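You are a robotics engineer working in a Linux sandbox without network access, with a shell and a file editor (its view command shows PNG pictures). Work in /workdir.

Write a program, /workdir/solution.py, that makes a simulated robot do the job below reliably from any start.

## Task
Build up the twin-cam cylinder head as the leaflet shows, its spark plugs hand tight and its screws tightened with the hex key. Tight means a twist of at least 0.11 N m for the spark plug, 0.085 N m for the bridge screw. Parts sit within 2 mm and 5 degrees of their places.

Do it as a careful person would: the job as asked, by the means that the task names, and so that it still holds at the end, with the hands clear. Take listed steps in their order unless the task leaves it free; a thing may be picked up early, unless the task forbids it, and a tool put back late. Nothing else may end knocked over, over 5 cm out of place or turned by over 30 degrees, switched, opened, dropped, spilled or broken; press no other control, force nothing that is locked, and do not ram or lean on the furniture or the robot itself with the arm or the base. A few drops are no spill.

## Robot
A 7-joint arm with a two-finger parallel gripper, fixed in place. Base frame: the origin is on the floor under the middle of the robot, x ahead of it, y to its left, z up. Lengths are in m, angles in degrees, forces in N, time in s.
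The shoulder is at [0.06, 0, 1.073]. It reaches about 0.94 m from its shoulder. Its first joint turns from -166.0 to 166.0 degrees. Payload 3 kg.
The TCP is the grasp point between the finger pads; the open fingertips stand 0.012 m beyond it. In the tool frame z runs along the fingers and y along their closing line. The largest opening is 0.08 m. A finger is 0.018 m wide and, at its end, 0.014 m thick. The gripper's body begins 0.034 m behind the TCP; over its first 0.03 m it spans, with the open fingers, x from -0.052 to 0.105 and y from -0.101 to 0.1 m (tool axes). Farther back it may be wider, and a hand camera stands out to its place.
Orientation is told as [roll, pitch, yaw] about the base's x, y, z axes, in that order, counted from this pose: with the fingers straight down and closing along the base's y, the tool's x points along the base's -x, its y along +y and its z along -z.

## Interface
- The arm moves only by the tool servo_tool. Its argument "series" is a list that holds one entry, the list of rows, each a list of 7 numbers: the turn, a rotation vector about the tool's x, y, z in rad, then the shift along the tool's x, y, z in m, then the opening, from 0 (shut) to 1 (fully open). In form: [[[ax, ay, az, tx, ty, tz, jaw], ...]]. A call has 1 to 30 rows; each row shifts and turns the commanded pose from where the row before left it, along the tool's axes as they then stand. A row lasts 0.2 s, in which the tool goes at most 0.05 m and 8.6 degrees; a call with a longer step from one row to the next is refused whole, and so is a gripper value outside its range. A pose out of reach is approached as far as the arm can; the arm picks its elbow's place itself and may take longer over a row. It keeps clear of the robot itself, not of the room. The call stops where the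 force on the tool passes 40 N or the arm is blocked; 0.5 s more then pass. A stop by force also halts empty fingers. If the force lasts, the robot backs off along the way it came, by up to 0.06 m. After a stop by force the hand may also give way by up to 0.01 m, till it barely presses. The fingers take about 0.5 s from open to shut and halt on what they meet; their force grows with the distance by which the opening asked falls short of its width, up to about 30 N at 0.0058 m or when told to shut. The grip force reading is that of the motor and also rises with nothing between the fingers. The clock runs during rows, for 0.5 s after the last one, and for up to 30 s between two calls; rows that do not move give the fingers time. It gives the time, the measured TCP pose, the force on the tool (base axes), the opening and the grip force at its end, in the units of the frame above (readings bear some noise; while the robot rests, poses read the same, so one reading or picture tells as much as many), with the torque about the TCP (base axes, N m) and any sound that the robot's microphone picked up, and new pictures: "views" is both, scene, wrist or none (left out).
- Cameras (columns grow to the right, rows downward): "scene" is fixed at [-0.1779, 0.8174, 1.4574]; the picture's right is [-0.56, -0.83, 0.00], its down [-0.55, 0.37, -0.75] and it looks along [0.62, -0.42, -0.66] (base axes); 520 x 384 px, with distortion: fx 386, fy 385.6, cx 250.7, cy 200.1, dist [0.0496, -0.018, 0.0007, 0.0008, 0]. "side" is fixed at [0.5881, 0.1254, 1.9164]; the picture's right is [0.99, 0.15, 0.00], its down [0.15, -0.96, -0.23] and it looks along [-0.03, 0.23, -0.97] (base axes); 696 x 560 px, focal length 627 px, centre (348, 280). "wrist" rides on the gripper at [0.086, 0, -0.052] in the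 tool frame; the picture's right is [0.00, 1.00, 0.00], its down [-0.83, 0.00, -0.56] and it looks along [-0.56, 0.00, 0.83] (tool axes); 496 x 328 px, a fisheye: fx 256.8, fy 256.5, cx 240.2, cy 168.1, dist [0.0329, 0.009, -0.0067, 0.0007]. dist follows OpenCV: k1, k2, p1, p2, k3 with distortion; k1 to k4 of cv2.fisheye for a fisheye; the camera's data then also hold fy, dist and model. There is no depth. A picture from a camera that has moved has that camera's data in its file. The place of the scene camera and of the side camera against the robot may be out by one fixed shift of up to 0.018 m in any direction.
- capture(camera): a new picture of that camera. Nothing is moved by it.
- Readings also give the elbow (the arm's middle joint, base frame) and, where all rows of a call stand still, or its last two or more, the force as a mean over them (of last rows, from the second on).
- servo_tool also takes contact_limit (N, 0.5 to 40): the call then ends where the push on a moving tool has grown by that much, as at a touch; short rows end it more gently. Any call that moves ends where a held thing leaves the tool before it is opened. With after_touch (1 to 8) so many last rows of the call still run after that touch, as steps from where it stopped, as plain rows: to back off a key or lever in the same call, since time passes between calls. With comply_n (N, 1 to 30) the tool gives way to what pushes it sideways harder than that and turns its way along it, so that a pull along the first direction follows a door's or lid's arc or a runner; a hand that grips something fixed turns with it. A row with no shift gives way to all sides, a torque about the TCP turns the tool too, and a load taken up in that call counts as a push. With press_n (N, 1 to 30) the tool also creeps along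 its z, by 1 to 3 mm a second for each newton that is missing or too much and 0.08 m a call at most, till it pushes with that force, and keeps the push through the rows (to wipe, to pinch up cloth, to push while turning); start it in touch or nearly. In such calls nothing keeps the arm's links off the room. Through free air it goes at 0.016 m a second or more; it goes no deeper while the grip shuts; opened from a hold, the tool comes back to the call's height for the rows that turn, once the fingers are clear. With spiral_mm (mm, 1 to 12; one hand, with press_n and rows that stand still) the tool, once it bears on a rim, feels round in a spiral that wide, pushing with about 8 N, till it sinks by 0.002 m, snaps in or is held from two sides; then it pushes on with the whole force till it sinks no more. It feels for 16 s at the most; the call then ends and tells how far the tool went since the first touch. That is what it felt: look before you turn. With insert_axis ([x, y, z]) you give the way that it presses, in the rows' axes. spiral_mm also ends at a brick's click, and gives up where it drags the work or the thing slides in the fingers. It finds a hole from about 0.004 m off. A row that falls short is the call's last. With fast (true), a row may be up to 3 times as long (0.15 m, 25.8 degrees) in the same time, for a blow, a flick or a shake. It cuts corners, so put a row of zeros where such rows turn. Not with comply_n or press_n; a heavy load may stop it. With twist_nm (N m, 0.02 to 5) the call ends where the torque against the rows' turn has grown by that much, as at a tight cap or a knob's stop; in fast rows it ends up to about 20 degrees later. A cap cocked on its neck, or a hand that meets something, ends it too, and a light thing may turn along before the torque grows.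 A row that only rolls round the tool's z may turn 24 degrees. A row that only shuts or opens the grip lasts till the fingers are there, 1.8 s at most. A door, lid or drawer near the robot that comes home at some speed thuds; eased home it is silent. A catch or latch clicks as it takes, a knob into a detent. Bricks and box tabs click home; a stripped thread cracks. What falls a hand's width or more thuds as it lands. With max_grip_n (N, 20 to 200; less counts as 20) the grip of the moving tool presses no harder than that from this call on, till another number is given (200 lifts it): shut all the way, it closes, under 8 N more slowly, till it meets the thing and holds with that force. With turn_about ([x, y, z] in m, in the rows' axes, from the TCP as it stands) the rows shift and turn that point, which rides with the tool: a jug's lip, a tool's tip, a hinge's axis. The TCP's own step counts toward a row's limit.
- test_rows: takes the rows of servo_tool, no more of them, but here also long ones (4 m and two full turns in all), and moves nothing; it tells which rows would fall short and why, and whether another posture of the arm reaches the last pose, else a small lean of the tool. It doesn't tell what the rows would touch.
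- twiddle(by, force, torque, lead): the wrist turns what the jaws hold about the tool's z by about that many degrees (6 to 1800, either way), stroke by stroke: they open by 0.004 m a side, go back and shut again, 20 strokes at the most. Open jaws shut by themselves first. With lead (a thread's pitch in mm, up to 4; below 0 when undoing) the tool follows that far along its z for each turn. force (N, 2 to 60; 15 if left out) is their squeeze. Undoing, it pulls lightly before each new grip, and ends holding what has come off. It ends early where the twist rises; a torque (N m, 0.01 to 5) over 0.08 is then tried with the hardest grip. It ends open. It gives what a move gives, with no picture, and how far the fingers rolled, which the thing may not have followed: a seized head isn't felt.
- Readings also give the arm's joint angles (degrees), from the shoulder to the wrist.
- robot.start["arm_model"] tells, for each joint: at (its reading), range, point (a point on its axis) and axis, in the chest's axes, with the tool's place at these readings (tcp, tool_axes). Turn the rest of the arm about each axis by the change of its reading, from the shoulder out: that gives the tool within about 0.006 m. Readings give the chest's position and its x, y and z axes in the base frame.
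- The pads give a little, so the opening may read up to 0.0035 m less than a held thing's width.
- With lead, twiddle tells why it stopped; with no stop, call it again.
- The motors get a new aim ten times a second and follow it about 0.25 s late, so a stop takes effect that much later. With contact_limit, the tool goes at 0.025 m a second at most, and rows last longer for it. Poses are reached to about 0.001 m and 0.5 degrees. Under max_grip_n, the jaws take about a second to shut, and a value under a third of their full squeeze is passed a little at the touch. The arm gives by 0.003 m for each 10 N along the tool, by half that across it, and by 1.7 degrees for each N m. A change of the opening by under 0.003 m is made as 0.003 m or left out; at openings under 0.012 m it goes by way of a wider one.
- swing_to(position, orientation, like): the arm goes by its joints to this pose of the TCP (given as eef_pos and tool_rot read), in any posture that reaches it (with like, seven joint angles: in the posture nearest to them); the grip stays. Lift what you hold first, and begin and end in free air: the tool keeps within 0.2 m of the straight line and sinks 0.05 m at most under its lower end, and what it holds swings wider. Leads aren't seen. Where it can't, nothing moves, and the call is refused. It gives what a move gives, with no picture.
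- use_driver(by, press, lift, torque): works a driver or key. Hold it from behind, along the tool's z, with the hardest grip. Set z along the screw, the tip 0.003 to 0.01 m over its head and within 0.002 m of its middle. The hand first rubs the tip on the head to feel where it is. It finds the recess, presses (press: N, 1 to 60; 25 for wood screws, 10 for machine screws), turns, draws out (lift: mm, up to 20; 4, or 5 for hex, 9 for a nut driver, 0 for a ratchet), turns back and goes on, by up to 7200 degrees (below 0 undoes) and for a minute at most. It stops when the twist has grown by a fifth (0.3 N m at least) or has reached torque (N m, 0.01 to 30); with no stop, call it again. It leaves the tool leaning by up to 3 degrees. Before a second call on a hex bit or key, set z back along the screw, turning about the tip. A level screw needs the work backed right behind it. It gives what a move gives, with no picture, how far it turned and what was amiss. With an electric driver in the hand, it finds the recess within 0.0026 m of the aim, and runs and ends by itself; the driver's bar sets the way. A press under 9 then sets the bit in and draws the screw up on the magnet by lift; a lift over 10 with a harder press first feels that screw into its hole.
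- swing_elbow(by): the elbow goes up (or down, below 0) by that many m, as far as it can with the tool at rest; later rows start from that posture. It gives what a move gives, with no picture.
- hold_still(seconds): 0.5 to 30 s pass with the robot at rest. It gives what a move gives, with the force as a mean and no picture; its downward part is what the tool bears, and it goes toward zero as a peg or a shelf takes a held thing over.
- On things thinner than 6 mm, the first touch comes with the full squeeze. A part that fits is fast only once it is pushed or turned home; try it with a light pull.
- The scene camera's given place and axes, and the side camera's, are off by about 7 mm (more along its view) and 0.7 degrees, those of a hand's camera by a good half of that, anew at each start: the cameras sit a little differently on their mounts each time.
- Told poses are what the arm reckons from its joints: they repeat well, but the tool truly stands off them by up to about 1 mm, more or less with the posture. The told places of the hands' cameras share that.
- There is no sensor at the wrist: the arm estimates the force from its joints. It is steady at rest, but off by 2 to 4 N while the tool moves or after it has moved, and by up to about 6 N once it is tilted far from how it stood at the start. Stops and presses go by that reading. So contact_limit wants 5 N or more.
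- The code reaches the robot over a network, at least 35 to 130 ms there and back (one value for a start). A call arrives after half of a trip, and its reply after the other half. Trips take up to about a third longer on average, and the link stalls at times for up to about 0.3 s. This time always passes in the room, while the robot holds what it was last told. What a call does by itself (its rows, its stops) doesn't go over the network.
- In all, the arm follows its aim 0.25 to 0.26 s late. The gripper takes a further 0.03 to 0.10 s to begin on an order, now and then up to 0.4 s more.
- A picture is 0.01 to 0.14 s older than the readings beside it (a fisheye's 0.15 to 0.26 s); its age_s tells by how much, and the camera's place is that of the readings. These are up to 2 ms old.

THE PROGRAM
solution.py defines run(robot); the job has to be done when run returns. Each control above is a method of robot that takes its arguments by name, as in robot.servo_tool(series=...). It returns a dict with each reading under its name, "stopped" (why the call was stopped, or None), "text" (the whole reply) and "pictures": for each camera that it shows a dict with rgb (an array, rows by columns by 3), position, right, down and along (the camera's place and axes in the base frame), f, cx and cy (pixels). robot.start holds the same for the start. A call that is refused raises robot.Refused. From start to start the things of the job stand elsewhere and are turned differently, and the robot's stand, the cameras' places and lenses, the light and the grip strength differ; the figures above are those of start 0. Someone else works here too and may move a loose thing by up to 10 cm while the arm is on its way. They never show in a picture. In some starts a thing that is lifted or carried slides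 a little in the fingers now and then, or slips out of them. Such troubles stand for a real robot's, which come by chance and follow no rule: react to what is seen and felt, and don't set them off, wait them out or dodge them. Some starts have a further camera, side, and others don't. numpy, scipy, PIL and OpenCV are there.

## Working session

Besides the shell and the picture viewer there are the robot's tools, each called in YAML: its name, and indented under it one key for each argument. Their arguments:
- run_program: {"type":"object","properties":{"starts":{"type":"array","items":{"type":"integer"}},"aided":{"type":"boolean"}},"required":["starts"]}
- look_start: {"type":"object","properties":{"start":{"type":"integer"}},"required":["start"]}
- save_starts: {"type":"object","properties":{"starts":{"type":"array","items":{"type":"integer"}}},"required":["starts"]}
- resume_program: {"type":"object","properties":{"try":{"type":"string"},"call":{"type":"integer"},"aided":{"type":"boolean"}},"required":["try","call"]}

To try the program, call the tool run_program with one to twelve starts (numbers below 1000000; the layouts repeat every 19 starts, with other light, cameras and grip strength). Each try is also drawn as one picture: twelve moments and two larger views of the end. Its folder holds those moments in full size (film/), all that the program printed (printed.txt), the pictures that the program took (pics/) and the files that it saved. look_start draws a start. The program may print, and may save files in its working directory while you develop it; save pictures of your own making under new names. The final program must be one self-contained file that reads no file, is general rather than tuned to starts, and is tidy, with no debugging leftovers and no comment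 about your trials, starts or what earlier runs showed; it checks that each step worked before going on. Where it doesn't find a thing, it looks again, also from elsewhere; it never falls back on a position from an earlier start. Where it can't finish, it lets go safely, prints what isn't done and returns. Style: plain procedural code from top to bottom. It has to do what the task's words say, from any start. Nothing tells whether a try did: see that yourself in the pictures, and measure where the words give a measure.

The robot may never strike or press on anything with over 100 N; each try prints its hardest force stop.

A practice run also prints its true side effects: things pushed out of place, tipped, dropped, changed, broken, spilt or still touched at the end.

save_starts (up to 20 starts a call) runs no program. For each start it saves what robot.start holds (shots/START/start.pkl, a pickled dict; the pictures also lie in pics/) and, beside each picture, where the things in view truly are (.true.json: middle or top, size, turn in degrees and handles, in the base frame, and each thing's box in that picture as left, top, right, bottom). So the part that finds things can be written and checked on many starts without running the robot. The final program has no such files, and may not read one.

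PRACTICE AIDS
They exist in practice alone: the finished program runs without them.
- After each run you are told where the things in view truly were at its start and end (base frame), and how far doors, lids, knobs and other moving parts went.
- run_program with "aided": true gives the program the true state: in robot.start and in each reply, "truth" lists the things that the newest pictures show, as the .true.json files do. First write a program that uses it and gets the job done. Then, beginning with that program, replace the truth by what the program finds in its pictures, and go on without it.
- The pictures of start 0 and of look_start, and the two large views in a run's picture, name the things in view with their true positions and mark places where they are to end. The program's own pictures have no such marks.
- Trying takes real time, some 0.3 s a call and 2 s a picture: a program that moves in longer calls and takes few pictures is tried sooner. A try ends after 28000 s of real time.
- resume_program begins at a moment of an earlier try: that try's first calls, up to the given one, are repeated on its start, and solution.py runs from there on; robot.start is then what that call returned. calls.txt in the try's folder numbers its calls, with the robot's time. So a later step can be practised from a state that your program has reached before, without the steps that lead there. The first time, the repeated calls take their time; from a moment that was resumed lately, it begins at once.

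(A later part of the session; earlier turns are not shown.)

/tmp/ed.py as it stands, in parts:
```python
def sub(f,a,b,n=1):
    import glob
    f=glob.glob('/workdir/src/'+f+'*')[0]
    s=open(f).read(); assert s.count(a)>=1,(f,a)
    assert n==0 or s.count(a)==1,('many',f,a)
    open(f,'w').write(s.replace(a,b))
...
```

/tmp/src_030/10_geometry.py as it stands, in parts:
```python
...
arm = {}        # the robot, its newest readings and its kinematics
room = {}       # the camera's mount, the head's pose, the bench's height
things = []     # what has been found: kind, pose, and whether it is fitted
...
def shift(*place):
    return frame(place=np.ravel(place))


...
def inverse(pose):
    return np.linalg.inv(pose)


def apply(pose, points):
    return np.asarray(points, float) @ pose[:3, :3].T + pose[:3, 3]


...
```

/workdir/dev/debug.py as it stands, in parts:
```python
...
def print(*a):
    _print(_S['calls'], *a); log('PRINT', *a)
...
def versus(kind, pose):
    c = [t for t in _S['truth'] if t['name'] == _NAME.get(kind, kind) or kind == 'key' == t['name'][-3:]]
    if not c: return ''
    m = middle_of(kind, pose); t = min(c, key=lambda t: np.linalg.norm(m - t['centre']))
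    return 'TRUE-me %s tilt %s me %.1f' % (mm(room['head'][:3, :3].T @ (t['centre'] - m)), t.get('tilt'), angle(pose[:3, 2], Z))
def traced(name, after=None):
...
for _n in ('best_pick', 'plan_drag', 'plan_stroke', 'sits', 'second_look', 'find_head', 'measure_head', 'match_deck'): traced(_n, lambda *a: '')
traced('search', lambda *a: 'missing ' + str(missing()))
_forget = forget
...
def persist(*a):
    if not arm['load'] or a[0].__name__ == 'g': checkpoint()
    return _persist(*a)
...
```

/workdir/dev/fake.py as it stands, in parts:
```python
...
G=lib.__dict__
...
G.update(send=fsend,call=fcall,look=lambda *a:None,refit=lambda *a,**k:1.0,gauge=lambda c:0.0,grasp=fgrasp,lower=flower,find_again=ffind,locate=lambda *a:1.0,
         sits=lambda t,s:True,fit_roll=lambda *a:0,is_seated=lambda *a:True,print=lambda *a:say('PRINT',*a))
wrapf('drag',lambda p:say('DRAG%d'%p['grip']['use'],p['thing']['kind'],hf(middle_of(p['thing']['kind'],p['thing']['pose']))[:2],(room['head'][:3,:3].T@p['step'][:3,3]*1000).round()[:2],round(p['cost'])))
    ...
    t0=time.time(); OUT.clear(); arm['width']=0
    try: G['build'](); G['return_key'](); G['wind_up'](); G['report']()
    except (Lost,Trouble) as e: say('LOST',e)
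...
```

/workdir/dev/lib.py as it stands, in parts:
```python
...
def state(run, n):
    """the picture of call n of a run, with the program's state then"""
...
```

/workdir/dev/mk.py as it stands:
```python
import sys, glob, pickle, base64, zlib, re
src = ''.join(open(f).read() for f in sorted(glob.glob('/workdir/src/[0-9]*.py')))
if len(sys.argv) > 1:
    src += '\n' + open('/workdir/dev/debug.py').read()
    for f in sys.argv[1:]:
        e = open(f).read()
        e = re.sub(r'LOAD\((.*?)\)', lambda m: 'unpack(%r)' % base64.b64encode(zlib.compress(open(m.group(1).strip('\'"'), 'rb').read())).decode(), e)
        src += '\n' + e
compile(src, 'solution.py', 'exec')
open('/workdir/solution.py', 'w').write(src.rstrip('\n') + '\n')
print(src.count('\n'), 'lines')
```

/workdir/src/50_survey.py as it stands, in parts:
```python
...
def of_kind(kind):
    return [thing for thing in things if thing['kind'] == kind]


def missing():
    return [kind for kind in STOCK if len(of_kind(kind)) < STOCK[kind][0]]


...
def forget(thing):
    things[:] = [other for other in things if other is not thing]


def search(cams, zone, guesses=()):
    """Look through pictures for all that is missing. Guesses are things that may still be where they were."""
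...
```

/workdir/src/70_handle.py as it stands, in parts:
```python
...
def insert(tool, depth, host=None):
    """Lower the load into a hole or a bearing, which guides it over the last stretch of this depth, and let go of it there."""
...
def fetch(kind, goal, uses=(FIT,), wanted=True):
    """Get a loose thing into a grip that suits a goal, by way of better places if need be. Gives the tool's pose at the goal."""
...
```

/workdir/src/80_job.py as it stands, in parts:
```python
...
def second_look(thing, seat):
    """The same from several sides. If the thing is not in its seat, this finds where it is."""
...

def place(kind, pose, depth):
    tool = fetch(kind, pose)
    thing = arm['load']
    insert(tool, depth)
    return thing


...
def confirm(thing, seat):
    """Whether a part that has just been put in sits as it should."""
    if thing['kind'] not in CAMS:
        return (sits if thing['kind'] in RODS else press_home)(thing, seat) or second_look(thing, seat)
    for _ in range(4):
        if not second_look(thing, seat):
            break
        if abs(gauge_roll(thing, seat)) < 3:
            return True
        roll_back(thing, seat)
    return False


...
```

```bash
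cd /workdir; cat src/75_drag*
```

```text
# ---------------------------------------------------------------- things that cannot be lifted where they lie

def plan_drag(thing, to_go):
    """The first of up to three straight drags with the fingers that bring a thing to where it can be lifted."""
    kind, maps, points = thing['kind'], surroundings(thing), surface_of(thing['kind'])
    spacing = (0.015, 0.0055) if kind in RODS else (0.02, 0.02)         # what rolls is dragged nearly along its axis
    moves = [(a, b) for a in (-1, 0, 1) for b in (-1, 0, 1) if a or b and kind not in RODS]
    axes = turn(Z, heading(thing['pose'][:3, 2 if kind in RODS else 0]))[:3, :2] * spacing
    firm = relief(0.001, thing, kinds=set(SHAPES) - set(ROUND))         # small parts may be pushed aside, at a cost
    least = min(headroom(firm, thing['pose'][None], points)[0], 0) - 0.001
    lifting = np.where([grip['use'] <= CARRY for grip in GRIPS[kind]], to_go, np.inf)
    own, tools = grip_costs(kind, thing['pose'], (FIT, CARRY, DRAG, PRESS), maps)
    costs, reached = {(0, 0): own}, {(0, 0): dict(cost=0)}
    for _ in range(3):
        lifts = []
        for cell, before in list(reached.items()):
            for a, b in moves:
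                along = costs[cell]
                for n in range(1, 9):
                    last, end = (cell[0] + (n - 1) * a, cell[1] + (n - 1) * b), (cell[0] + n * a, cell[1] + n * b)
                    if end not in costs:
                        pose = shift(axes @ end) @ thing['pose']
                        free, clear = (headroom(terrain, pose[None], points)[0] > least for terrain in (firm, maps[1]))
                        free &= inward(middle_of(kind, pose)) > -0.005
                        costs[end] = grip_costs(kind, pose, (FIT, CARRY, DRAG, PRESS), maps, free)[0] + (0 if clear else 12)
                    along = np.maximum(along, costs[end])
                    if np.isinf(along.min()):
                        break
                    plan = dict(thing=thing, grip=GRIPS[kind][along.argmin()], tool=tools[along.argmin()], step=shift(axes @ end))
                    plan = {**plan, **before, 'cost': before['cost'] + 6 + along.min() + 0.3 * n}
                    if plan['cost'] < reached.setdefault(end, plan)['cost']:
                        reached[end] = plan
                    lifts.append(dict(plan, cost=plan['cost'] + (costs[end] + lifting).min() + 4 * np.isinf(costs[last] + lifting).all()))
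        best = min(lifts, key=lambda plan: plan['cost'], default=dict(cost=np.inf))
        if np.isfinite(best['cost']):
            break
    return best


def drag(plan):
    thing, grip = plan['thing'], plan['grip']
    if not approach(thing, plan['tool'], grip['opening']):
        return
    start = arm['pose']
    if grip['use'] == PRESS:
        push_down(8, still(3) + rows_along([plan['step'] @ start], 0.006))
    else:
        set_jaws(0)
        send(rows_along([shift(0, 0, 0.002) @ plan['step'] @ start], 0.005), contact_limit=20)
        set_jaws(grip['opening'])
    thing['pose'] = shift(*(arm['pose'] - start)[:2, 3], 0) @ thing['pose']
    arm['failed'].append(start)
    rise(0.04, way_out(start))
    find_again(thing)


def carried_over(value, toll):
    """For each spot, the best of these values less the tolls on the way to it."""
    for n in range(160):
        value = np.maximum(value, cv2.dilate(value, cv2.getStructuringElement((cv2.MORPH_CROSS, cv2.MORPH_RECT)[n % 2], (3, 3))) - toll)
    return value


def prospects(thing, to_go):
    """As a function of places: how easily a thing can be slid from there to a spot where the hand can take it."""
    kind, maps, places, gap = thing['kind'], surroundings(thing), apply(room['head'], SPOTS), gaps(thing, 0.001)
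    rest = max(STOCK[kind][1][kind in CAMS:], key=lambda rest: rest[2, :3] @ thing['pose'][2, :3])
    flat = turn(Z, heading((thing['pose'] @ inverse(rest))[:3, 0])) @ rest
    toll = 0.005 * (3 + 3 * (gap < 0.03) + 8 * (gap < 0.013) + 22 * (gap < 0.006) + 30 * (gap == 0)
                    + 600 * np.clip(radius(places) - 0.87, 0, 1) + 30 * (inward(places) < 0))
    away = np.linalg.norm((places - middle_of(kind, thing['pose']))[..., :2], axis=2)
    ease, value = carried_over(-9.0 * (away > 0.005), toll), np.full(gap.shape, -8.0)
    cells = 6 * np.argwhere(((inward(places) > 0.02) & (away > 0.04))[::6, ::6])
    for cell in sorted(map(tuple, cells), key=lambda cell: -ease[cell]):
        if ease[cell] < (value + ease).max():
            break
        pose = shift(places[cell]) @ flat
        if headroom(maps[8], pose[None], surface_of(kind))[0] > -0.003:
            value[cell] = max(-8, -0.05 * (grip_costs(kind, pose, (FIT, CARRY), maps)[0] + to_go).min())
    value = np.float32(carried_over(value, toll) + 9)
    return lambda places: sample(value, (apply(inverse(room['head']), places) - SPOTS[0, 0])[..., :2] / 0.005)


def shaft_is_clear(tips, turns, among):
    """Whether the key's shaft is clear of these things, for rows of places of its tip and a turn of the key for each row."""
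    ring = np.array([(*point, 0.1) for point in [(0, 0), *circle(0.0036, 6)]])
    origins = tips[:, :, None] + (ring @ turns.transpose(0, 2, 1))[:, None]
    clear = np.ones(tips.shape[:2], bool)
    for thing in among:
        if np.linalg.norm(thing['pose'][:3, 3] - tips[0, 0]) < 0.14 + size_of(thing['kind']) / 2:
            ways = -turns[:, None, None, :, 2] @ thing['pose'][:3, :3]
            clear &= cast(SHAPES[thing['kind']], apply(inverse(thing['pose']), origins), ways)[0].min(2) > 0.1
    return clear


def pushed_ends(thing, tips):
    """Where the two ends of a thing are, step by step, as the key's tip goes along each of these level paths."""
    outline = apply(thing['pose'], corners_of(thing['kind']))[:, :2]
    middle, size, yaw = cv2.minAreaRect(np.float32(outline))
    along = turn(Z, yaw + 90 * (size[1] > size[0]))[:2, 0] * (max(size) / 2 - 0.35 * min(size))
    ends, trail, step = np.tile([middle - along, middle + along], (len(tips), 1, 1)), [], tips[:, 1] - tips[:, 0]
    for tip in tips.transpose(1, 0, 2):
        axis = ends[:, 1] - ends[:, 0]
        at = np.clip(((tip - ends[:, 0]) * axis).sum(1) / (axis ** 2).sum(1), 0, 1)[:, None]
        away = ends[:, 0] + at * axis - tip
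        depth = np.maximum(0, 0.35 * min(size) + 0.0026 - np.linalg.norm(away, axis=1, keepdims=True))
        rub = step - unit(away) * (step * unit(away)).sum(1, keepdims=True)
        push = unit(away) * depth + unit(rub) * np.minimum(np.linalg.norm(rub, axis=1, keepdims=True), 0.4 * depth)
        ends = ends + push[:, None] * (np.stack([1 - at, at], 1) / ((1 - at) ** 2 + at ** 2)[:, None])
        ends = ends.mean(1, keepdims=True) + unit(ends[:, 1:] - ends[:, :1]) * np.linalg.norm(along) * [[-1], [1]]
        trail.append(ends)
    return np.stack(trail, 1)


def plan_stroke(thing, value, held):
    """The best way to push a thing a little toward a better place with the tip of the key, which is held in this way."""
    kind, maps, best = thing['kind'], surroundings(of_kind('key')[0]), dict(gain=0.003)
    middle, others = middle_of(kind, thing['pose']), [other for other in things if other is not thing and other['kind'] != 'key']
    ways, reach = circle(1, 24), size_of(kind) / 2
    offsets, lengths = np.linspace(-reach, reach, 17), np.arange(-reach - 0.01, 0.03, 0.002)
    paths = (middle[:2] + ways[:, None, None] * lengths[:, None] + (ways[:, ::-1] * [-1, 1])[:, None, None] * offsets[:, None, None]).reshape(-1, len(lengths), 2)
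    ends = np.pad(pushed_ends(thing, paths), [(0, 0)] * 3 + [(0, 1)])
    values = (0.5 * value(ends.mean(2)) + 0.5 * value(ends).mean(2)).reshape(len(ways), len(offsets), -1)
    gains = minimum_filter1d(values - values[..., :1], 3, axis=1).reshape(len(paths), -1)
    paths = np.pad(paths, [(0, 0), (0, 0), (0, 1)], constant_values=apply(thing['pose'], corners_of(kind))[:, 2].min() + 0.0015)
    turns = np.array([(turn(Z, azimuth(middle) + yaw) @ turn(Y, lean))[:3, :3]
                      for lean in (0, 10, 20, 30, 42) for yaw in range(0, 360, 45 if lean else 360)])
    spins = np.array([turn(Z, spin) @ shift(-TIP) @ inverse(held) for spin in range(0, 360, 30)])
    for i in np.argsort(-gains.max(1)):
        if gains[i].max() < 1.2 * best['gain']:
            break
        tips = paths[i] + 0.0026 * np.hypot(turns[:, 0, 2], turns[:, 1, 2])[:, None, None] * Z
        free, off_it, strokes = shaft_is_clear(tips, turns, others), shaft_is_clear(tips, turns, [thing]), []
        for n in range(len(turns)):
            first = off_it[n].argmin() - 2
            room_for = np.append(free[n, first:], False).argmin()
            if first >= 0 and room_for > 3 and gains[i, first:first + room_for].max() > 1.2 * best['gain']:
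                last = first + gains[i, first:first + room_for].argmax()
                strokes += [(last, [frame(turns[n], tips[n, j]) @ spin for j in (first, last)]) for spin in spins]
        if strokes:
            tools = np.array([stroke[1] for stroke in strokes]).reshape(-1, 4, 4)
            costs = tool_costs(tools, np.full(len(tools), 0.0165), maps)
            costs[headroom(maps[4], tools, apply(held, SHAPES['key'][0]['corners'])) < 0.003] = np.inf
            nets = gains[i, [stroke[0] for stroke in strokes]] / (1 + costs.reshape(-1, 2).max(1) / 20)
            if nets.max() > best['gain']:
                last, tools = strokes[nets.argmax()]
                best = dict(gain=nets.max(), thing=thing, tools=tools, step=shift((ends[i, last] - ends[i, 0]).mean(0)))
    return best


def best_stroke(kind, to_go, held):
    return max((plan_stroke(thing, prospects(thing, to_go), held) for thing in loose(kind)), key=lambda plan: plan['gain'])


def rake(kind, to_go):
    """Push a thing out with the key's tip, stroke by stroke, till the fingers can take it."""
    for grip in GRIPS['key'][:8:2]:
        if 'thing' in best_stroke(kind, to_go, inverse(grip['pose'])):
            break
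    else:
        for thing in loose(kind):
            find_again(thing)
        raise Trouble('the %s lies where neither the hand nor the key gets at it' % kind)
    gauge_key(fetch('key', room['head'] @ shift(0, 0, 0.26), (FIT, CARRY), [other is grip for other in GRIPS['key']]))
    for _ in range(15):
        plan = best_stroke(kind, to_go, arm['held'])
        if 'thing' not in plan:
            break
        (start, end), thing, back = plan['tools'], plan['thing'], shift(0.03 * (plan['tools'][0] @ arm['held'])[:3, 2])
        arm['aim'] = start
        travel(back @ start)
        make_room(start)
        if lower(start) < 0.003:
            send(rows_along([end], 0.002), contact_limit=8)
            thing['pose'] = plan['step'] @ thing['pose']
        arm['failed'].append(start)
        move(back @ arm['pose'])
        find_again(thing)
        if best_pick(loose(kind), to_go)['cost'] < 18:
            break
    put_aside()


def dislodge(candidates, to_go):
    plan = min((plan_drag(thing, to_go) for thing in candidates), key=lambda plan: plan['cost'])
    if np.isfinite(plan['cost']):
        drag(plan)
    elif candidates[0]['kind'] == 'key':
        raise Lost('the key lies where the hand cannot get at it')
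    else:
        rake(candidates[0]['kind'], to_go)
```

View /tmp/a.png

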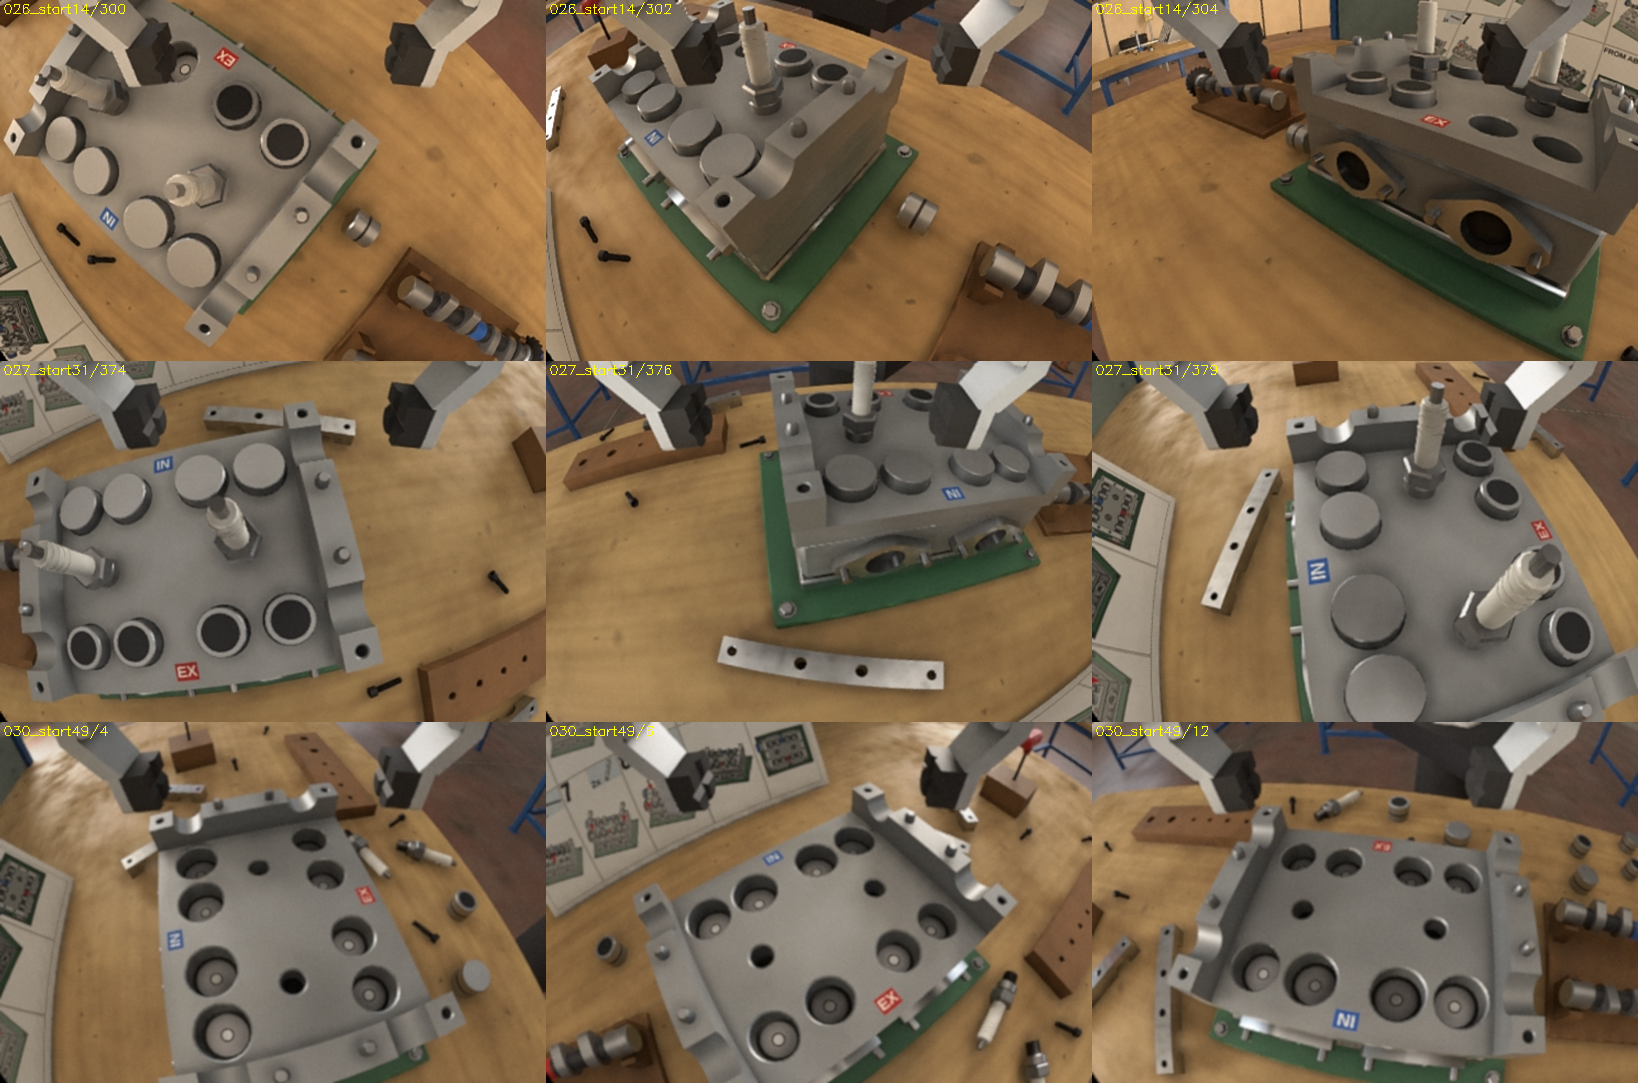

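```bash
cd /workdir/runs; for d in 02[5-9]_* 030_*; do if [ -f $d/log.txt ]; then grep -A40 "slipped out" $d/log.txt | grep "slipped out\|find_again\|FOUND\|missing \['" | awk -v d=$d '/slipped/{if(s)print s; s=d" "$1" "$7" "$8; n=0; next} {if(n<3){ $1="";$2=""; s=s" ;"substr($0,1,62); n++}} END{if(s)print s}' | sed 's/  */ /g; s/TRUE.*;/;/; s/find_again //; s/search -> None //' | cut -c1-200; fi; done
```

```text
025_start14 805 screw has ; screw<172.4 -81.6 57.5|-0.97 0.21 0.10> ; find_again screw<-249.2 -175.7 -78.4|0.00 0.99 0.11>
026_start14 103 plug has ; plug<94.8 -144.5 50.1|0.13 0.99 -0.01> ; FOUND plug<133.6 -135.0 -71.9|0.00 1.00 0.00> ; find_again plug<224.5 27.3 -71.2|-0.00 1.00 0.01>
026_start14 297 small tappet ; small tappet<-67.1 -26.9 83.0|-0.01 0.01 1.00> ; missing ['small tappet'] ; search -> None missing ['small tappet']
027_start14 494 screw has ; screw<18.2 137.6 -13.7|0.99 0.09 0.11> ; FOUND screw<40.5 159.2 -79.4|0.99 0.03 0.10> ; find_again screw<-238.2 -178.5 -77.3|-0.50 0.86 0.11>
027_start2 169 large tappet ; large tappet<-223.9 -115.7 -35.1|0.00 -0.12 0.99> ; FOUND large tappet<-248.6 -111.9 -81.9|-0.00 -0.00 1.00> TRU
027_start2 273 small tappet ; small tappet<-387.1 68.1 0.7|-0.01 -0.00 1.00> ; FOUND small tappet<-466.9 36.4 -69.0|0.69 0.72 0.00> TRUE-me
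027_start2 418 small tappet ; small tappet<-253.6 -86.7 -34.2|-0.59 -0.81 0.01> ; FOUND small tappet<-272.0 -96.8 -68.9|0.74 0.67 0.00> ; find_again small tappet<-259.4 -82.6 -67.8|0.00 -1.00 -0.00>
027_start2 597 inlet cam ; inlet cam<-219.6 26.7 51.7|-0.01 -0.00 1.00> ; FOUND inlet cam<-230.7 9.7 -37.2|-0.13 -0.85 0.51> ; find_again inlet cam<-313.3 -110.8 -61.3|0.09 0.31 0.95>
027_start24 61 plug has ; plug<-79.3 -146.0 39.3|0.73 0.68 -0.00> ; FOUND plug<-118.9 -164.7 -71.1|0.64 0.77 0.02> ; FOUND screw<-100.3 -186.1 -79.4|0.25 -0.96 0.10> TRUE-me [-3
027_start26 1886 key has ; key<-0.2 -100.0 249.9|-0.00 -0.01 1.00> ; missing ['key']
027_start28 1090 inlet cam ; inlet cam<-311.9 -135.1 23.1|-0.65 0.48 0.59> ; FOUND inlet cam<-312.3 -184.3 -68.6|-0.21 0.04 0.98> ; find_again inlet cam<-305.0 -140.0 -56.7|0.07 0.00 1.00>
027_start30 527 screw has ; screw<-320.3 -51.2 23.0|0.86 0.48 0.15> ; FOUND screw<-342.5 -45.7 -71.8|0.80 0.59 0.11> ; find_again screw<-385.9 -139.9 -78.7|1.00 -0.00 0.09>
027_start31 85 plug has ; plug<152.2 46.3 45.0|-0.61 -0.78 0.12> ; FOUND plug<241.0 -30.9 -71.8|0.96 -0.28 -0.00> TRUE-me [-0.8
027_start31 371 inlet cam ; inlet cam<75.3 33.3 96.0|-0.04 0.05 1.00> ; missing ['inlet cam'] ; search -> None missing ['inlet cam']
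028_start2 506 key has ; key<178.0 50.2 92.6|0.02 -0.00 1.00> ; FOUND key<177.3 124.7 -73.4|0.01 1.00 0.05> ; FOUND screw<82.6 94.5 -70.3|0.25 0.97 0.07> TRUE-me [-174.8 
028_start28 127 large tappet ; large tappet<18.5 -140.6 0.7|0.00 -0.00 1.00> ; FOUND large tappet<27.5 -186.8 -82.0|0.00 0.00 1.00> TRUE-me
028_start35 60 plug has ; plug<243.8 117.4 13.8|-0.97 -0.24 -0.01> ; FOUND plug<252.9 126.5 -71.5|-0.94 -0.34 0.01> ; find_again plug<-242.8 -125.4 -67.8|-0.86 -0.50 -0.01>
028_start35 206 large tappet ; large tappet<28.1 -62.0 65.0|-0.03 0.00 1.00> ; FOUND large tappet<62.0 -217.1 -82.1|0.00 0.00 1.00> TRUE-me
028_start36 194 large tappet ; large tappet<-281.9 -209.9 -53.1|-0.00 0.00 1.00> ; FOUND large tappet<-276.8 -218.0 -82.1|0.00 0.00 1.00> TRUE-
029_start24 61 bridge has ; bridge<190.0 17.9 1.8|0.00 -0.00 1.00> ; FOUND bridge<240.3 31.7 -81.9|0.00 0.00 1.00> ; find_again bridge<220.0 4.7 -81.9|0.00 -0.00 1.00>
029_start24 178 bridge has ; bridge<202.4 -0.5 -22.9|-0.01 0.00 1.00> ; FOUND bridge<213.1 -17.8 -81.7|0.00 -0.00 1.00> ; find_again screw<-339.2 -174.9 -77.4|0.00 -0.99 0.10>
029_start34 768 key has ; key<134.1 -65.6 175.3|-0.05 0.04 1.00> ; missing ['key'] ; search -> None missing ['key']
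029_start36 180 screw has ; screw<370.1 147.6 8.4|-0.90 -0.39 0.21> ; FOUND screw<348.6 163.3 -79.4|-0.50 -0.86 0.10> TRUE-me [-42
030_start42 77 plug has ; plug<-329.8 -97.0 -84.0|-0.99 -0.11 0.05> ; FOUND plug<-418.6 1.2 -71.7|-0.81 -0.59 0.00> ; find_again plug<-366.2 -80.3 -70.6|-1.00 0.00 -0.00>
030_start42 663 screw has ; screw<-244.5 -86.6 -87.6|-0.91 0.20 0.36> ; FOUND screw<-273.6 -79.7 -79.4|-0.97 0.23 0.10> TRUE-me [ 0.
030_start48 372 bridge has ; bridge<208.7 55.3 -91.0|-0.00 0.00 1.00> ; FOUND bridge<238.6 51.8 -81.9|0.00 -0.00 1.00> TRUE-me [ 0.1
030_start49 505 screw has ; screw<-82.0 -71.9 -97.3|0.00 -0.00 1.00>
030_start49 604 screw has ; screw<-90.2 -59.1 -97.3|-0.01 -0.00 1.00> ; FOUND screw<-37.7 -177.5 -79.4|0.08 0.99 0.10> ; FOUND screw<-109.8 -87.1 -35.4|-0.10 -0.07 -0.99> TRUE-me [4
030_start49 644 screw has ; screw<-73.5 -71.7 -97.1|-0.12 -0.10 0.99> ; FOUND screw<-233.2 -55.2 -70.6|-0.40 0.91 0.07> TRUE-me [172
030_start49 719 screw has
030_start49 720 screw has ; screw<2.0 -82.1 -90.8|-0.09 -0.81 0.57> ; missing ['screw'] ; FOUND screw<-143.8 -94.3 -79.3|-0.42 0.90 0.10> TRUE-me [83.
030_start62 210 large tappet ; large tappet<-161.0 -13.8 -93.9|-0.10 0.02 0.99> ; FOUND large tappet<-175.4 -80.9 -67.1|0.24 0.97 -0.00> ; find_again large tappet<-222.4 -164.5 -65.4|-1.00 0.00 0.01>
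030_start62 351 small tappet ; small tappet<67.0 -57.4 -94.0|-0.03 0.02 1.00> ; FOUND small tappet<100.2 -218.7 -69.1|-0.89 0.46 0.00> ; find_again small tappet<-239.8 -165.3 -76.0|0.37 0.00 0.93>
```

```bash
cd /workdir; ls runs/026_start14 | grep -v "^c[0-9p]" ; W=200 dev/lg 026_start14 290 340 'refit\|forget\|best_pick' | head -40; echo; W=200 dev/lg 027_start31 360 400 'refit\|forget\|best_pick' | head -30; echo;  W=200 dev/lg 029_start34 760 800 'refit\|forget\|best_pick' | head -30
```

```text
all.txt
calls.txt
film
film.png
log.txt
pics
printed.txt
solution.py
 294 864 lower -> -0.0002453 <-400.1 -155.5 -57.4|0.11 0.14 -0.98> off [ 0.1 -0.4 -0.2]
 295 866 grasp -> None grip(use 0 w 26) n3 open 24.5
 296 867 insert <24.5 -43.5 14.5|0 0.17 -0.98> 0.0106
 297 870 * servo_tool <-67.3 -26.9 107.9|0.02 0.17 -0.99> heard: thud | stopped in row 14: the held thing left the tool; the commanded pose is now the measured one
 297 870 PRINT Trying again: the small tappet has slipped out of the fingers
 297 870 recover
 298 872 find_again small tappet<-67.1 -26.9 83.0|-0.01 0.01 1>
 298 872 look_round [0.533 0.367 0.917]
 304 888 search -> None missing ['small tappet']
 304 888 approach small tappet<-261.0 144.4 -82.0|0 0 1> <-260.3 143.6 -56.0|-0.22 0.26 -0.94> 0.033 
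 309 901 lower -> -0.0002126 <-260.6 143.4 -56.1|-0.22 0.26 -0.94> off [-0.1 0. -0.2]
 310 903 grasp -> None grip(use 0 w 26) n5 open 24.8
 311 904 insert <23.5 -43.2 15.5|0.34 0.06 -0.94> 0.0106
 318 917 lower -> -0.0003697 <24.0 -43.6 14.9|0.34 0.06 -0.94> off [-0.4 -0.6 -0.4]
 320 920 press_home small tappet<25.2 -43.3 -11.0|0 0 1> <24.5 -43.0 -14.6|0 0 1>
 325 932 lower -> 0.003051 <25.1 -37.7 23.4|0 0.26 -0.97> off [-0.3 -0.6 3.1]
 326 933 press_home -> True 
 326 933 install small tappet <59.5 -43.0 -14.6|0 0 1> 0.004 0.0106
 326 933 take_stock [[-0.17 0.27 ..] [-0.02 0.35 [0.42 0.25 -0.25 -0.42]] [0.12 0.27 ..]]

 362 1052 FOUND inlet cam<239.7 -23.0 -63.5|-0.07 0.14 0.99> TRUE-me [-0.5 0.2 -0. ] tilt 10 me 8.9
 362 1052 approach inlet cam<239.7 -23.0 -63.5|-0.07 0.14 0.99> <241.7 -23.0 -63.9|0.07 -0.14 -0.99> 0.0246 
 368 1074 lower -> -0.0009057 <241.3 -23.2 -64.8|0.07 -0.14 -0.99> off [-0.4 -0.1 -0.9]
 369 1076 grasp -> None grip(use 0 w 18) n0 open 17.6
 370 1076 insert <-2.0 43.0 22.0|0 0 -1> 0.011
 371 1081 * servo_tool <74.4 31.8 94.6|0.04 -0.05 -1> stopped in row 20: the held thing left the tool; the commanded pose is now the measured one
 371 1081 PRINT Trying again: the inlet cam has slipped out of the fingers
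 371 1081 recover
 372 1083 find_again inlet cam<75.3 33.3 96.0|-0.04 0.05 1>
 372 1083 look_round [0.601 0.363 0.918]
 379 1104 search -> None missing ['inlet cam']
 379 1104 take_stock [[-0.17 0.27 ..] [-0.02 0.35 [0.42 0.25 -0.25 -0.42]] [0.12 0.27 ..]]

 764 2072 * use_driver <-86.8 63.9 147.7|0.08 0.07 -0.99> turned: 89.0
 765 2076 hold_key screw<88.0 -64.0 20.7|0 0 1>
 767 2081 gauge -> 0.0003822 cam767 held-nominal [ 4.5 -0.1 -4.1]
 768 2083 * servo_tool <130.0 -63.4 171.3|-0.01 0 -1> heard: thud | stopped in row 8: the held thing left the tool; the commanded pose is now the measured one
 768 2083 PRINT block 14 the key has slipped out of the fingers
 768 2083 recover
 769 2084 find_again key<134.1 -65.6 175.3|-0.05 0.04 1>
 769 2084 look_round [ 0.594 -0.286 0.951]
 775 2102 search -> None missing ['key']
 775 2102 hold_key screw<88.0 64.0 20.7|0 0 1>
 775 2102 take_stock [[-0.17 0.27 ..] [-0.02 0.35 [0.42 0.25 -0.25 -0.42]] [0.12 0.27 ..]]
```

```bash
cd /workdir; W=200 dev/lg 026_start14 326 3400 'refit\|forget\|best_pick' | head -12; echo; W=200 dev/lg 027_start31 379 4000 'refit\|forget\|best_pick' | head -12; echo;  W=200 dev/lg 029_start34 775 8000 'refit\|forget\|best_pick' | head -12; W=200 dev/lg 027_start26 1880 8000 'refit\|forget\|best_pick' | head -12; ls runs/026_start14/film runs/027_start31/film
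```

```text
 326 933 press_home -> True 
 326 933 install small tappet <59.5 -43.0 -14.6|0 0 1> 0.004 0.0106
 326 933 take_stock [[-0.17 0.27 ..] [-0.02 0.35 [0.42 0.25 -0.25 -0.42]] [0.12 0.27 ..]]
 363 1009 search -> None missing ['small tappet']
 363 1009 take_stock [[-0.24 0.22 ..] [-0.06 0.22 ..] [0.17 0.22 ..]]
 414 1124 search -> None missing ['small tappet']
 414 1124 PRINT Stopped: no small tappet is to be found
 414 1124 wind_up
 415 1130 PRINT Not done: small tappet, 1 not fitted and 0 not known to be tight
 415 1130 PRINT Not done: inlet cam, 1 not fitted and 0 not known to be tight
 415 1130 PRINT Not done: exhaust cam, 1 not fitted and 0 not known to be tight
 415 1130 PRINT Not done: bridge, 2 not fitted and 0 not known to be tight

 379 1104 search -> None missing ['inlet cam']
 379 1104 take_stock [[-0.17 0.27 ..] [-0.02 0.35 [0.42 0.25 -0.25 -0.42]] [0.12 0.27 ..]]
 417 1190 search -> None missing ['inlet cam']
 417 1190 take_stock [[-0.24 0.22 ..] [-0.06 0.22 ..] [0.17 0.22 ..]]
 470 1328 search -> None missing ['inlet cam']
 470 1328 PRINT Stopped: no inlet cam is to be found
 470 1328 wind_up
 471 1342 PRINT Not done: inlet cam, 1 not fitted and 0 not known to be tight
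 471 1342 PRINT Not done: exhaust cam, 1 not fitted and 0 not known to be tight
 471 1342 PRINT Not done: bridge, 2 not fitted and 0 not known to be tight
 471 1342 PRINT Not done: screw, 4 not fitted and 0 not known to be tight
 471 1342 PRINT Not done: the key is not known to be back in its stand

 775 2102 search -> None missing ['key']
 775 2102 hold_key screw<88.0 64.0 20.7|0 0 1>
 775 2102 take_stock [[-0.17 0.27 ..] [-0.02 0.35 [0.42 0.25 -0.25 -0.42]] [0.12 0.27 ..]]
 811 2176 search -> None missing ['key']
 811 2176 take_stock [[-0.24 0.22 ..] [-0.06 0.22 ..] [0.17 0.22 ..]]
 862 2294 search -> None missing ['key']
 862 2294 PRINT Stopped: no key is to be found
 862 2294 wind_up
 863 2304 PRINT end t=2304 cpu=146
1883 4816 lower -> -0.0001553 <413.5 57.1 30.4|-0.01 0 -1> off [-0.2 -0.1 -0.2]
1884 4817 grasp -> None grip(use 0 w 16) n1 open 17.0
1885 4819 * servo_tool <413.1 57.5 73.6|-0.01 0 -1> stopped in row 4: the held thing left the tool; the commanded pose is now the measured one
1885 4819 PRINT Trying again: the arm did not get there: stopped in row 4: the held thing left the tool; the commanded pose is now the measured one
1885 4819 PRINT Stopped: a step failed again and again
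1885 4819 wind_up
1886 4824 PRINT Trying again: the key has slipped out of the fingers
1886 4824 recover
1887 4826 find_again key<-0.2 -100.0 249.9|0 -0.01 1>
1887 4826 look_round [0.361 0.2 1.025]
1893 4842 search -> None missing ['key']
1893 4842 wind_up
runs/026_start14/film:
00_0s.png
01_26s.png
02_53s.png
03_90s.png
04_115s.png
05_180s.png
06_289s.png
07_406s.png
08_594s.png
09_775s.png
10_957s.png
11_1130s.png

runs/027_start31/film:
00_0s.png
01_27s.png
02_65s.png
03_95s.png
04_124s.png
05_192s.png
06_389s.png
07_557s.png
08_685s.png
09_846s.png
10_1126s.png
11_1342s.png
```

```bash
cd /workdir; python3 -c "
import cv2,numpy as np,glob
ims=[cv2.imread(sorted(glob.glob('runs/%s/film/*.png'%r))[-1]) for r in ('026_start14','027_start31','029_start34')]
print([i.shape for i in ims])
cv2.imwrite('/tmp/a.png',np.hstack(ims))"
```

```text
[(400, 640, 3), (400, 640, 3), (400, 640, 3)]
```

View /tmp/a.png

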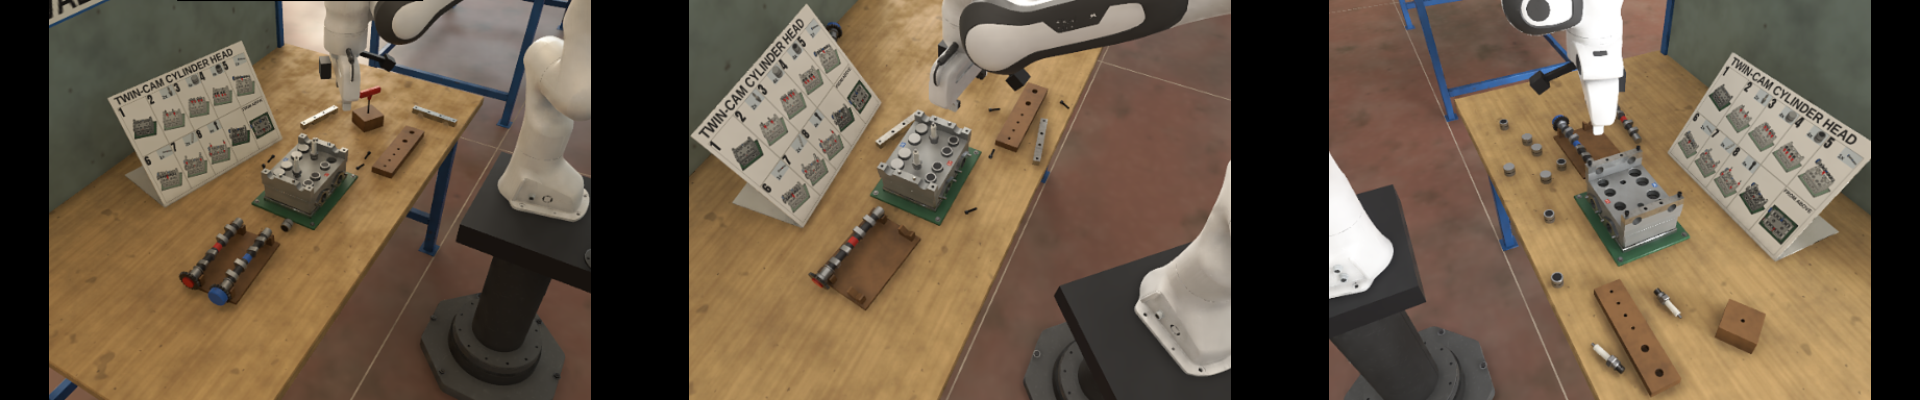

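```bash
cd /workdir/dev; export OMP_NUM_THREADS=1 OPENBLAS_NUM_THREADS=1; cat > t79.py <<'E'
from lib import *
cams=[state('026_start14/',n) for n in (300,302,304)]
def hf(p): return (1000*apply(inverse(room['head']),p)).round(0)
print(missing(), [(t['kind'],hf(t['pose'][:3,3]),t['fitted']) for t in things if 'small' in t['kind']])
for t in cams[0]['truth']:
    if 'small' in t['name']: print(t['name'],hf(np.array(t['centre'])),t.get('tilt'))
for t in of_kind('small tappet'):
    if hf(t['pose'][:3,3])[0]>-100 and not t['fitted']: forget(t)
search(cams,dict(pose=shift(0.533,0.367,room['bench']),half=(0.24,0.24)))
print(missing(), [(t['kind'],hf(t['pose'][:3,3]),t['fitted']) for t in things if 'small' in t['kind']])
E
python3 t79.py
```

```text
['small tappet'] [('small tappet', array([-261.,  144.,  -82.]), False), ('small tappet', array([-60., -43., -15.]), True), ('small tappet', array([-25., -43., -15.]), True)]
small tappet [-148.  -34.  -69.] 90
small tappet [-261.  144.  -70.] 0
small tappet [-24. -43.  -3.] 0
small tappet [-59. -43.  -3.] 0
[] [('small tappet', array([-261.,  144.,  -82.]), False), ('small tappet', array([-60., -43., -15.]), True), ('small tappet', array([-25., -43., -15.]), True), ('small tappet', array([-160.,  -35.,  -69.]), False)]
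```

```bash
cd /workdir/dev; export OMP_NUM_THREADS=1 OPENBLAS_NUM_THREADS=1; cat ed.py; cat > e3.py <<'E'
from ed import *
sub('80','''def place(kind, pose, depth):
    tool = fetch(kind, pose)
    thing = arm['load']
    insert(tool, depth)
    return thing
''','''def place(kind, seat, drop, depth):
    """Put a part of this kind into its seat, unless one that has been lost has fallen in by itself."""
    thing = dict(kind=kind, pose=seat, fitted=True)
    if kind in missing() and second_look(thing, seat):
        things.append(thing)
        thing['fitted'] = False
    else:
        tool = fetch(kind, shift(0, 0, drop) @ seat)
        thing = arm['load']
        insert(tool, depth)
    return thing
''')
sub('80','''    for _ in range(4):
        thing = persist(place, kind, shift(0, 0, drop) @ seat, depth)
        if persist(confirm, thing, shift(0, 0, drop if kind == 'plug' else 0) @ seat):
            break
''','''    rest, fall = (shift(0, 0, drop) @ seat, 0) if kind == 'plug' else (seat, drop)      # a plug rests on its thread at first
    for _ in range(4):
        thing = persist(place, kind, rest, fall, depth)
        if persist(confirm, thing, rest):
            break
''')
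E
python3 e3.py
python3 - <<'E'
s=open('/workdir/dev/debug.py').read()
s=s.replace("traced('search',","traced('gauge_roll', lambda t, s: versus(t['kind'], t['pose']))\ntraced('roll_back')\ntraced('search',")
open('/workdir/dev/debug.py','w').write(s)
s=open('/workdir/dev/fake.py').read()
s=s.replace("sits=lambda t,s:True,","sits=lambda t,s:True,gauge_roll=lambda t,s:(G['pictures_of'](apply(s,-0.112*X),0.14,1,s[:3,:3]@(1,0,-0.6)),0.0)[1],")
s=s.replace("G['return_key'](); G['wind_up']()","G['return_key'](); G['check_camshafts'](); G['wind_up']()")
open('/workdir/dev/fake.py','w').write(s)
E
(timeout 550 python3 fake.py 1 3 5 7 > /tmp/f1.txt 2>&1 &) ; timeout 550 python3 fake.py 9 11 13 15 > /tmp/f2.txt 2>&1; sleep 20; cut -c1-600 /tmp/f1.txt /tmp/f2.txt
```

```text
def sub(f,a,b,n=1):
    import glob
    f=glob.glob('/workdir/src/'+f+'*')[0]
    s=open(f).read(); assert s.count(a)>=1,(f,a)
    assert n==0 or s.count(a)==1,('many',f,a)
    open(f,'w').write(s.replace(a,b))
def cut(f,a,b,new=''):
    """replace from a up to (not including) b; b None = end"""
    import glob
    f=glob.glob('/workdir/src/'+f+'*')[0]
    s=open(f).read(); i=s.index(a); j=len(s) if b is None else s.index(b,i+1)
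    open(f,'w').write(s[:i]+new+s[j:])
1 55 s: plu~ down [-282. -125.] plu plu~ down [-277. -121.] plu lar lar lar lar sma sma sma sma inl exh bri bri scr scr~ down [-294.  -95.] scr scr~ down [-299.  -90.] scr scr~ down [-287.  -90.] scr key~ stow key stow key~ stow
3 58 s: plu (3s) DRAG3 plug [  40. -115.] [ 57. -19.] 21 plu~ down [-285.  -76.] plu lar lar lar lar sma sma sma sma inl stow inl exh bri bri scr scr~ down [-319.  -85.] scr scr~ down [-319.  -85.] scr scr~ down [-425. -173.] scr key stow
5 69 s: plu~ down [-265. -135.] plu plu~ down [-265. -135.] plu lar lar lar lar sma sma sma sma inl stow inl exh bri bri scr~ down [-256. -165.] scr scr~ down [-239. -165.] scr scr~ down [-245. -164.] scr (0s) DRAG3 screw [-145.  -25.] [-10.  11.] 37 scr~ down [-244. -164.] scr key stow
9 59 s: plu plu~ down [-265. -150.] plu lar lar lar lar~ down [-257. -176.] lar sma sma sma sma (1s) DRAG2 inlet cam [-162.  -42.] [ -10. -140.] 33 inl~ stow inl exh bri (3s) DRAG3 bridge [171.  22.] [59. 10.] 10 bri scr scr scr~ down [-431. -135.] scr scr~ down [-427. -141.] scr key~ stow key stow key~ stow
11 59 s: plu~ down [255. -51.] plu plu~ down [245. -45.] plu lar lar lar lar sma sma sma sma inl exh (4s) (3s) DRAG3 bridge [287. 101.] [-34. -72.] 10 bri (5s) DRAG3 bridge [176.  73.] [ 53. -18.] 10 bri scr scr scr~ down [-410. -136.] scr scr~ down [-411. -129.] scr key stow
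13 39 s: plu plu lar lar lar lar sma sma sma sma inl exh bri bri scr scr scr~ down [-270.  126.] scr scr down [-269.  126.] scr key stow
15 55 s: plu plu~ down [-426. -165.] plu lar lar lar lar sma sma sma sma inl exh bri (4s) DRAG3 bridge [  45. -162.] [  8. -39.] 10 bri scr scr scr~ down [-430.  -84.] scr swing_elbow scr~ down [-418.  -86.] scr key~ stow key stow key~ stow
```

```bash
cd /workdir; python3 dev/mk.py dev/none.py; rm -rf /tmp/src_031; cp -r src /tmp/src_031; python3 -c "import ast;ast.parse(open('solution.py').read())"; wc -l solution.py; df -h /workdir | tail -1
```

```text
2330 lines
2328 solution.py
/dev/vda        252G  4.2G   77G   6% /
```

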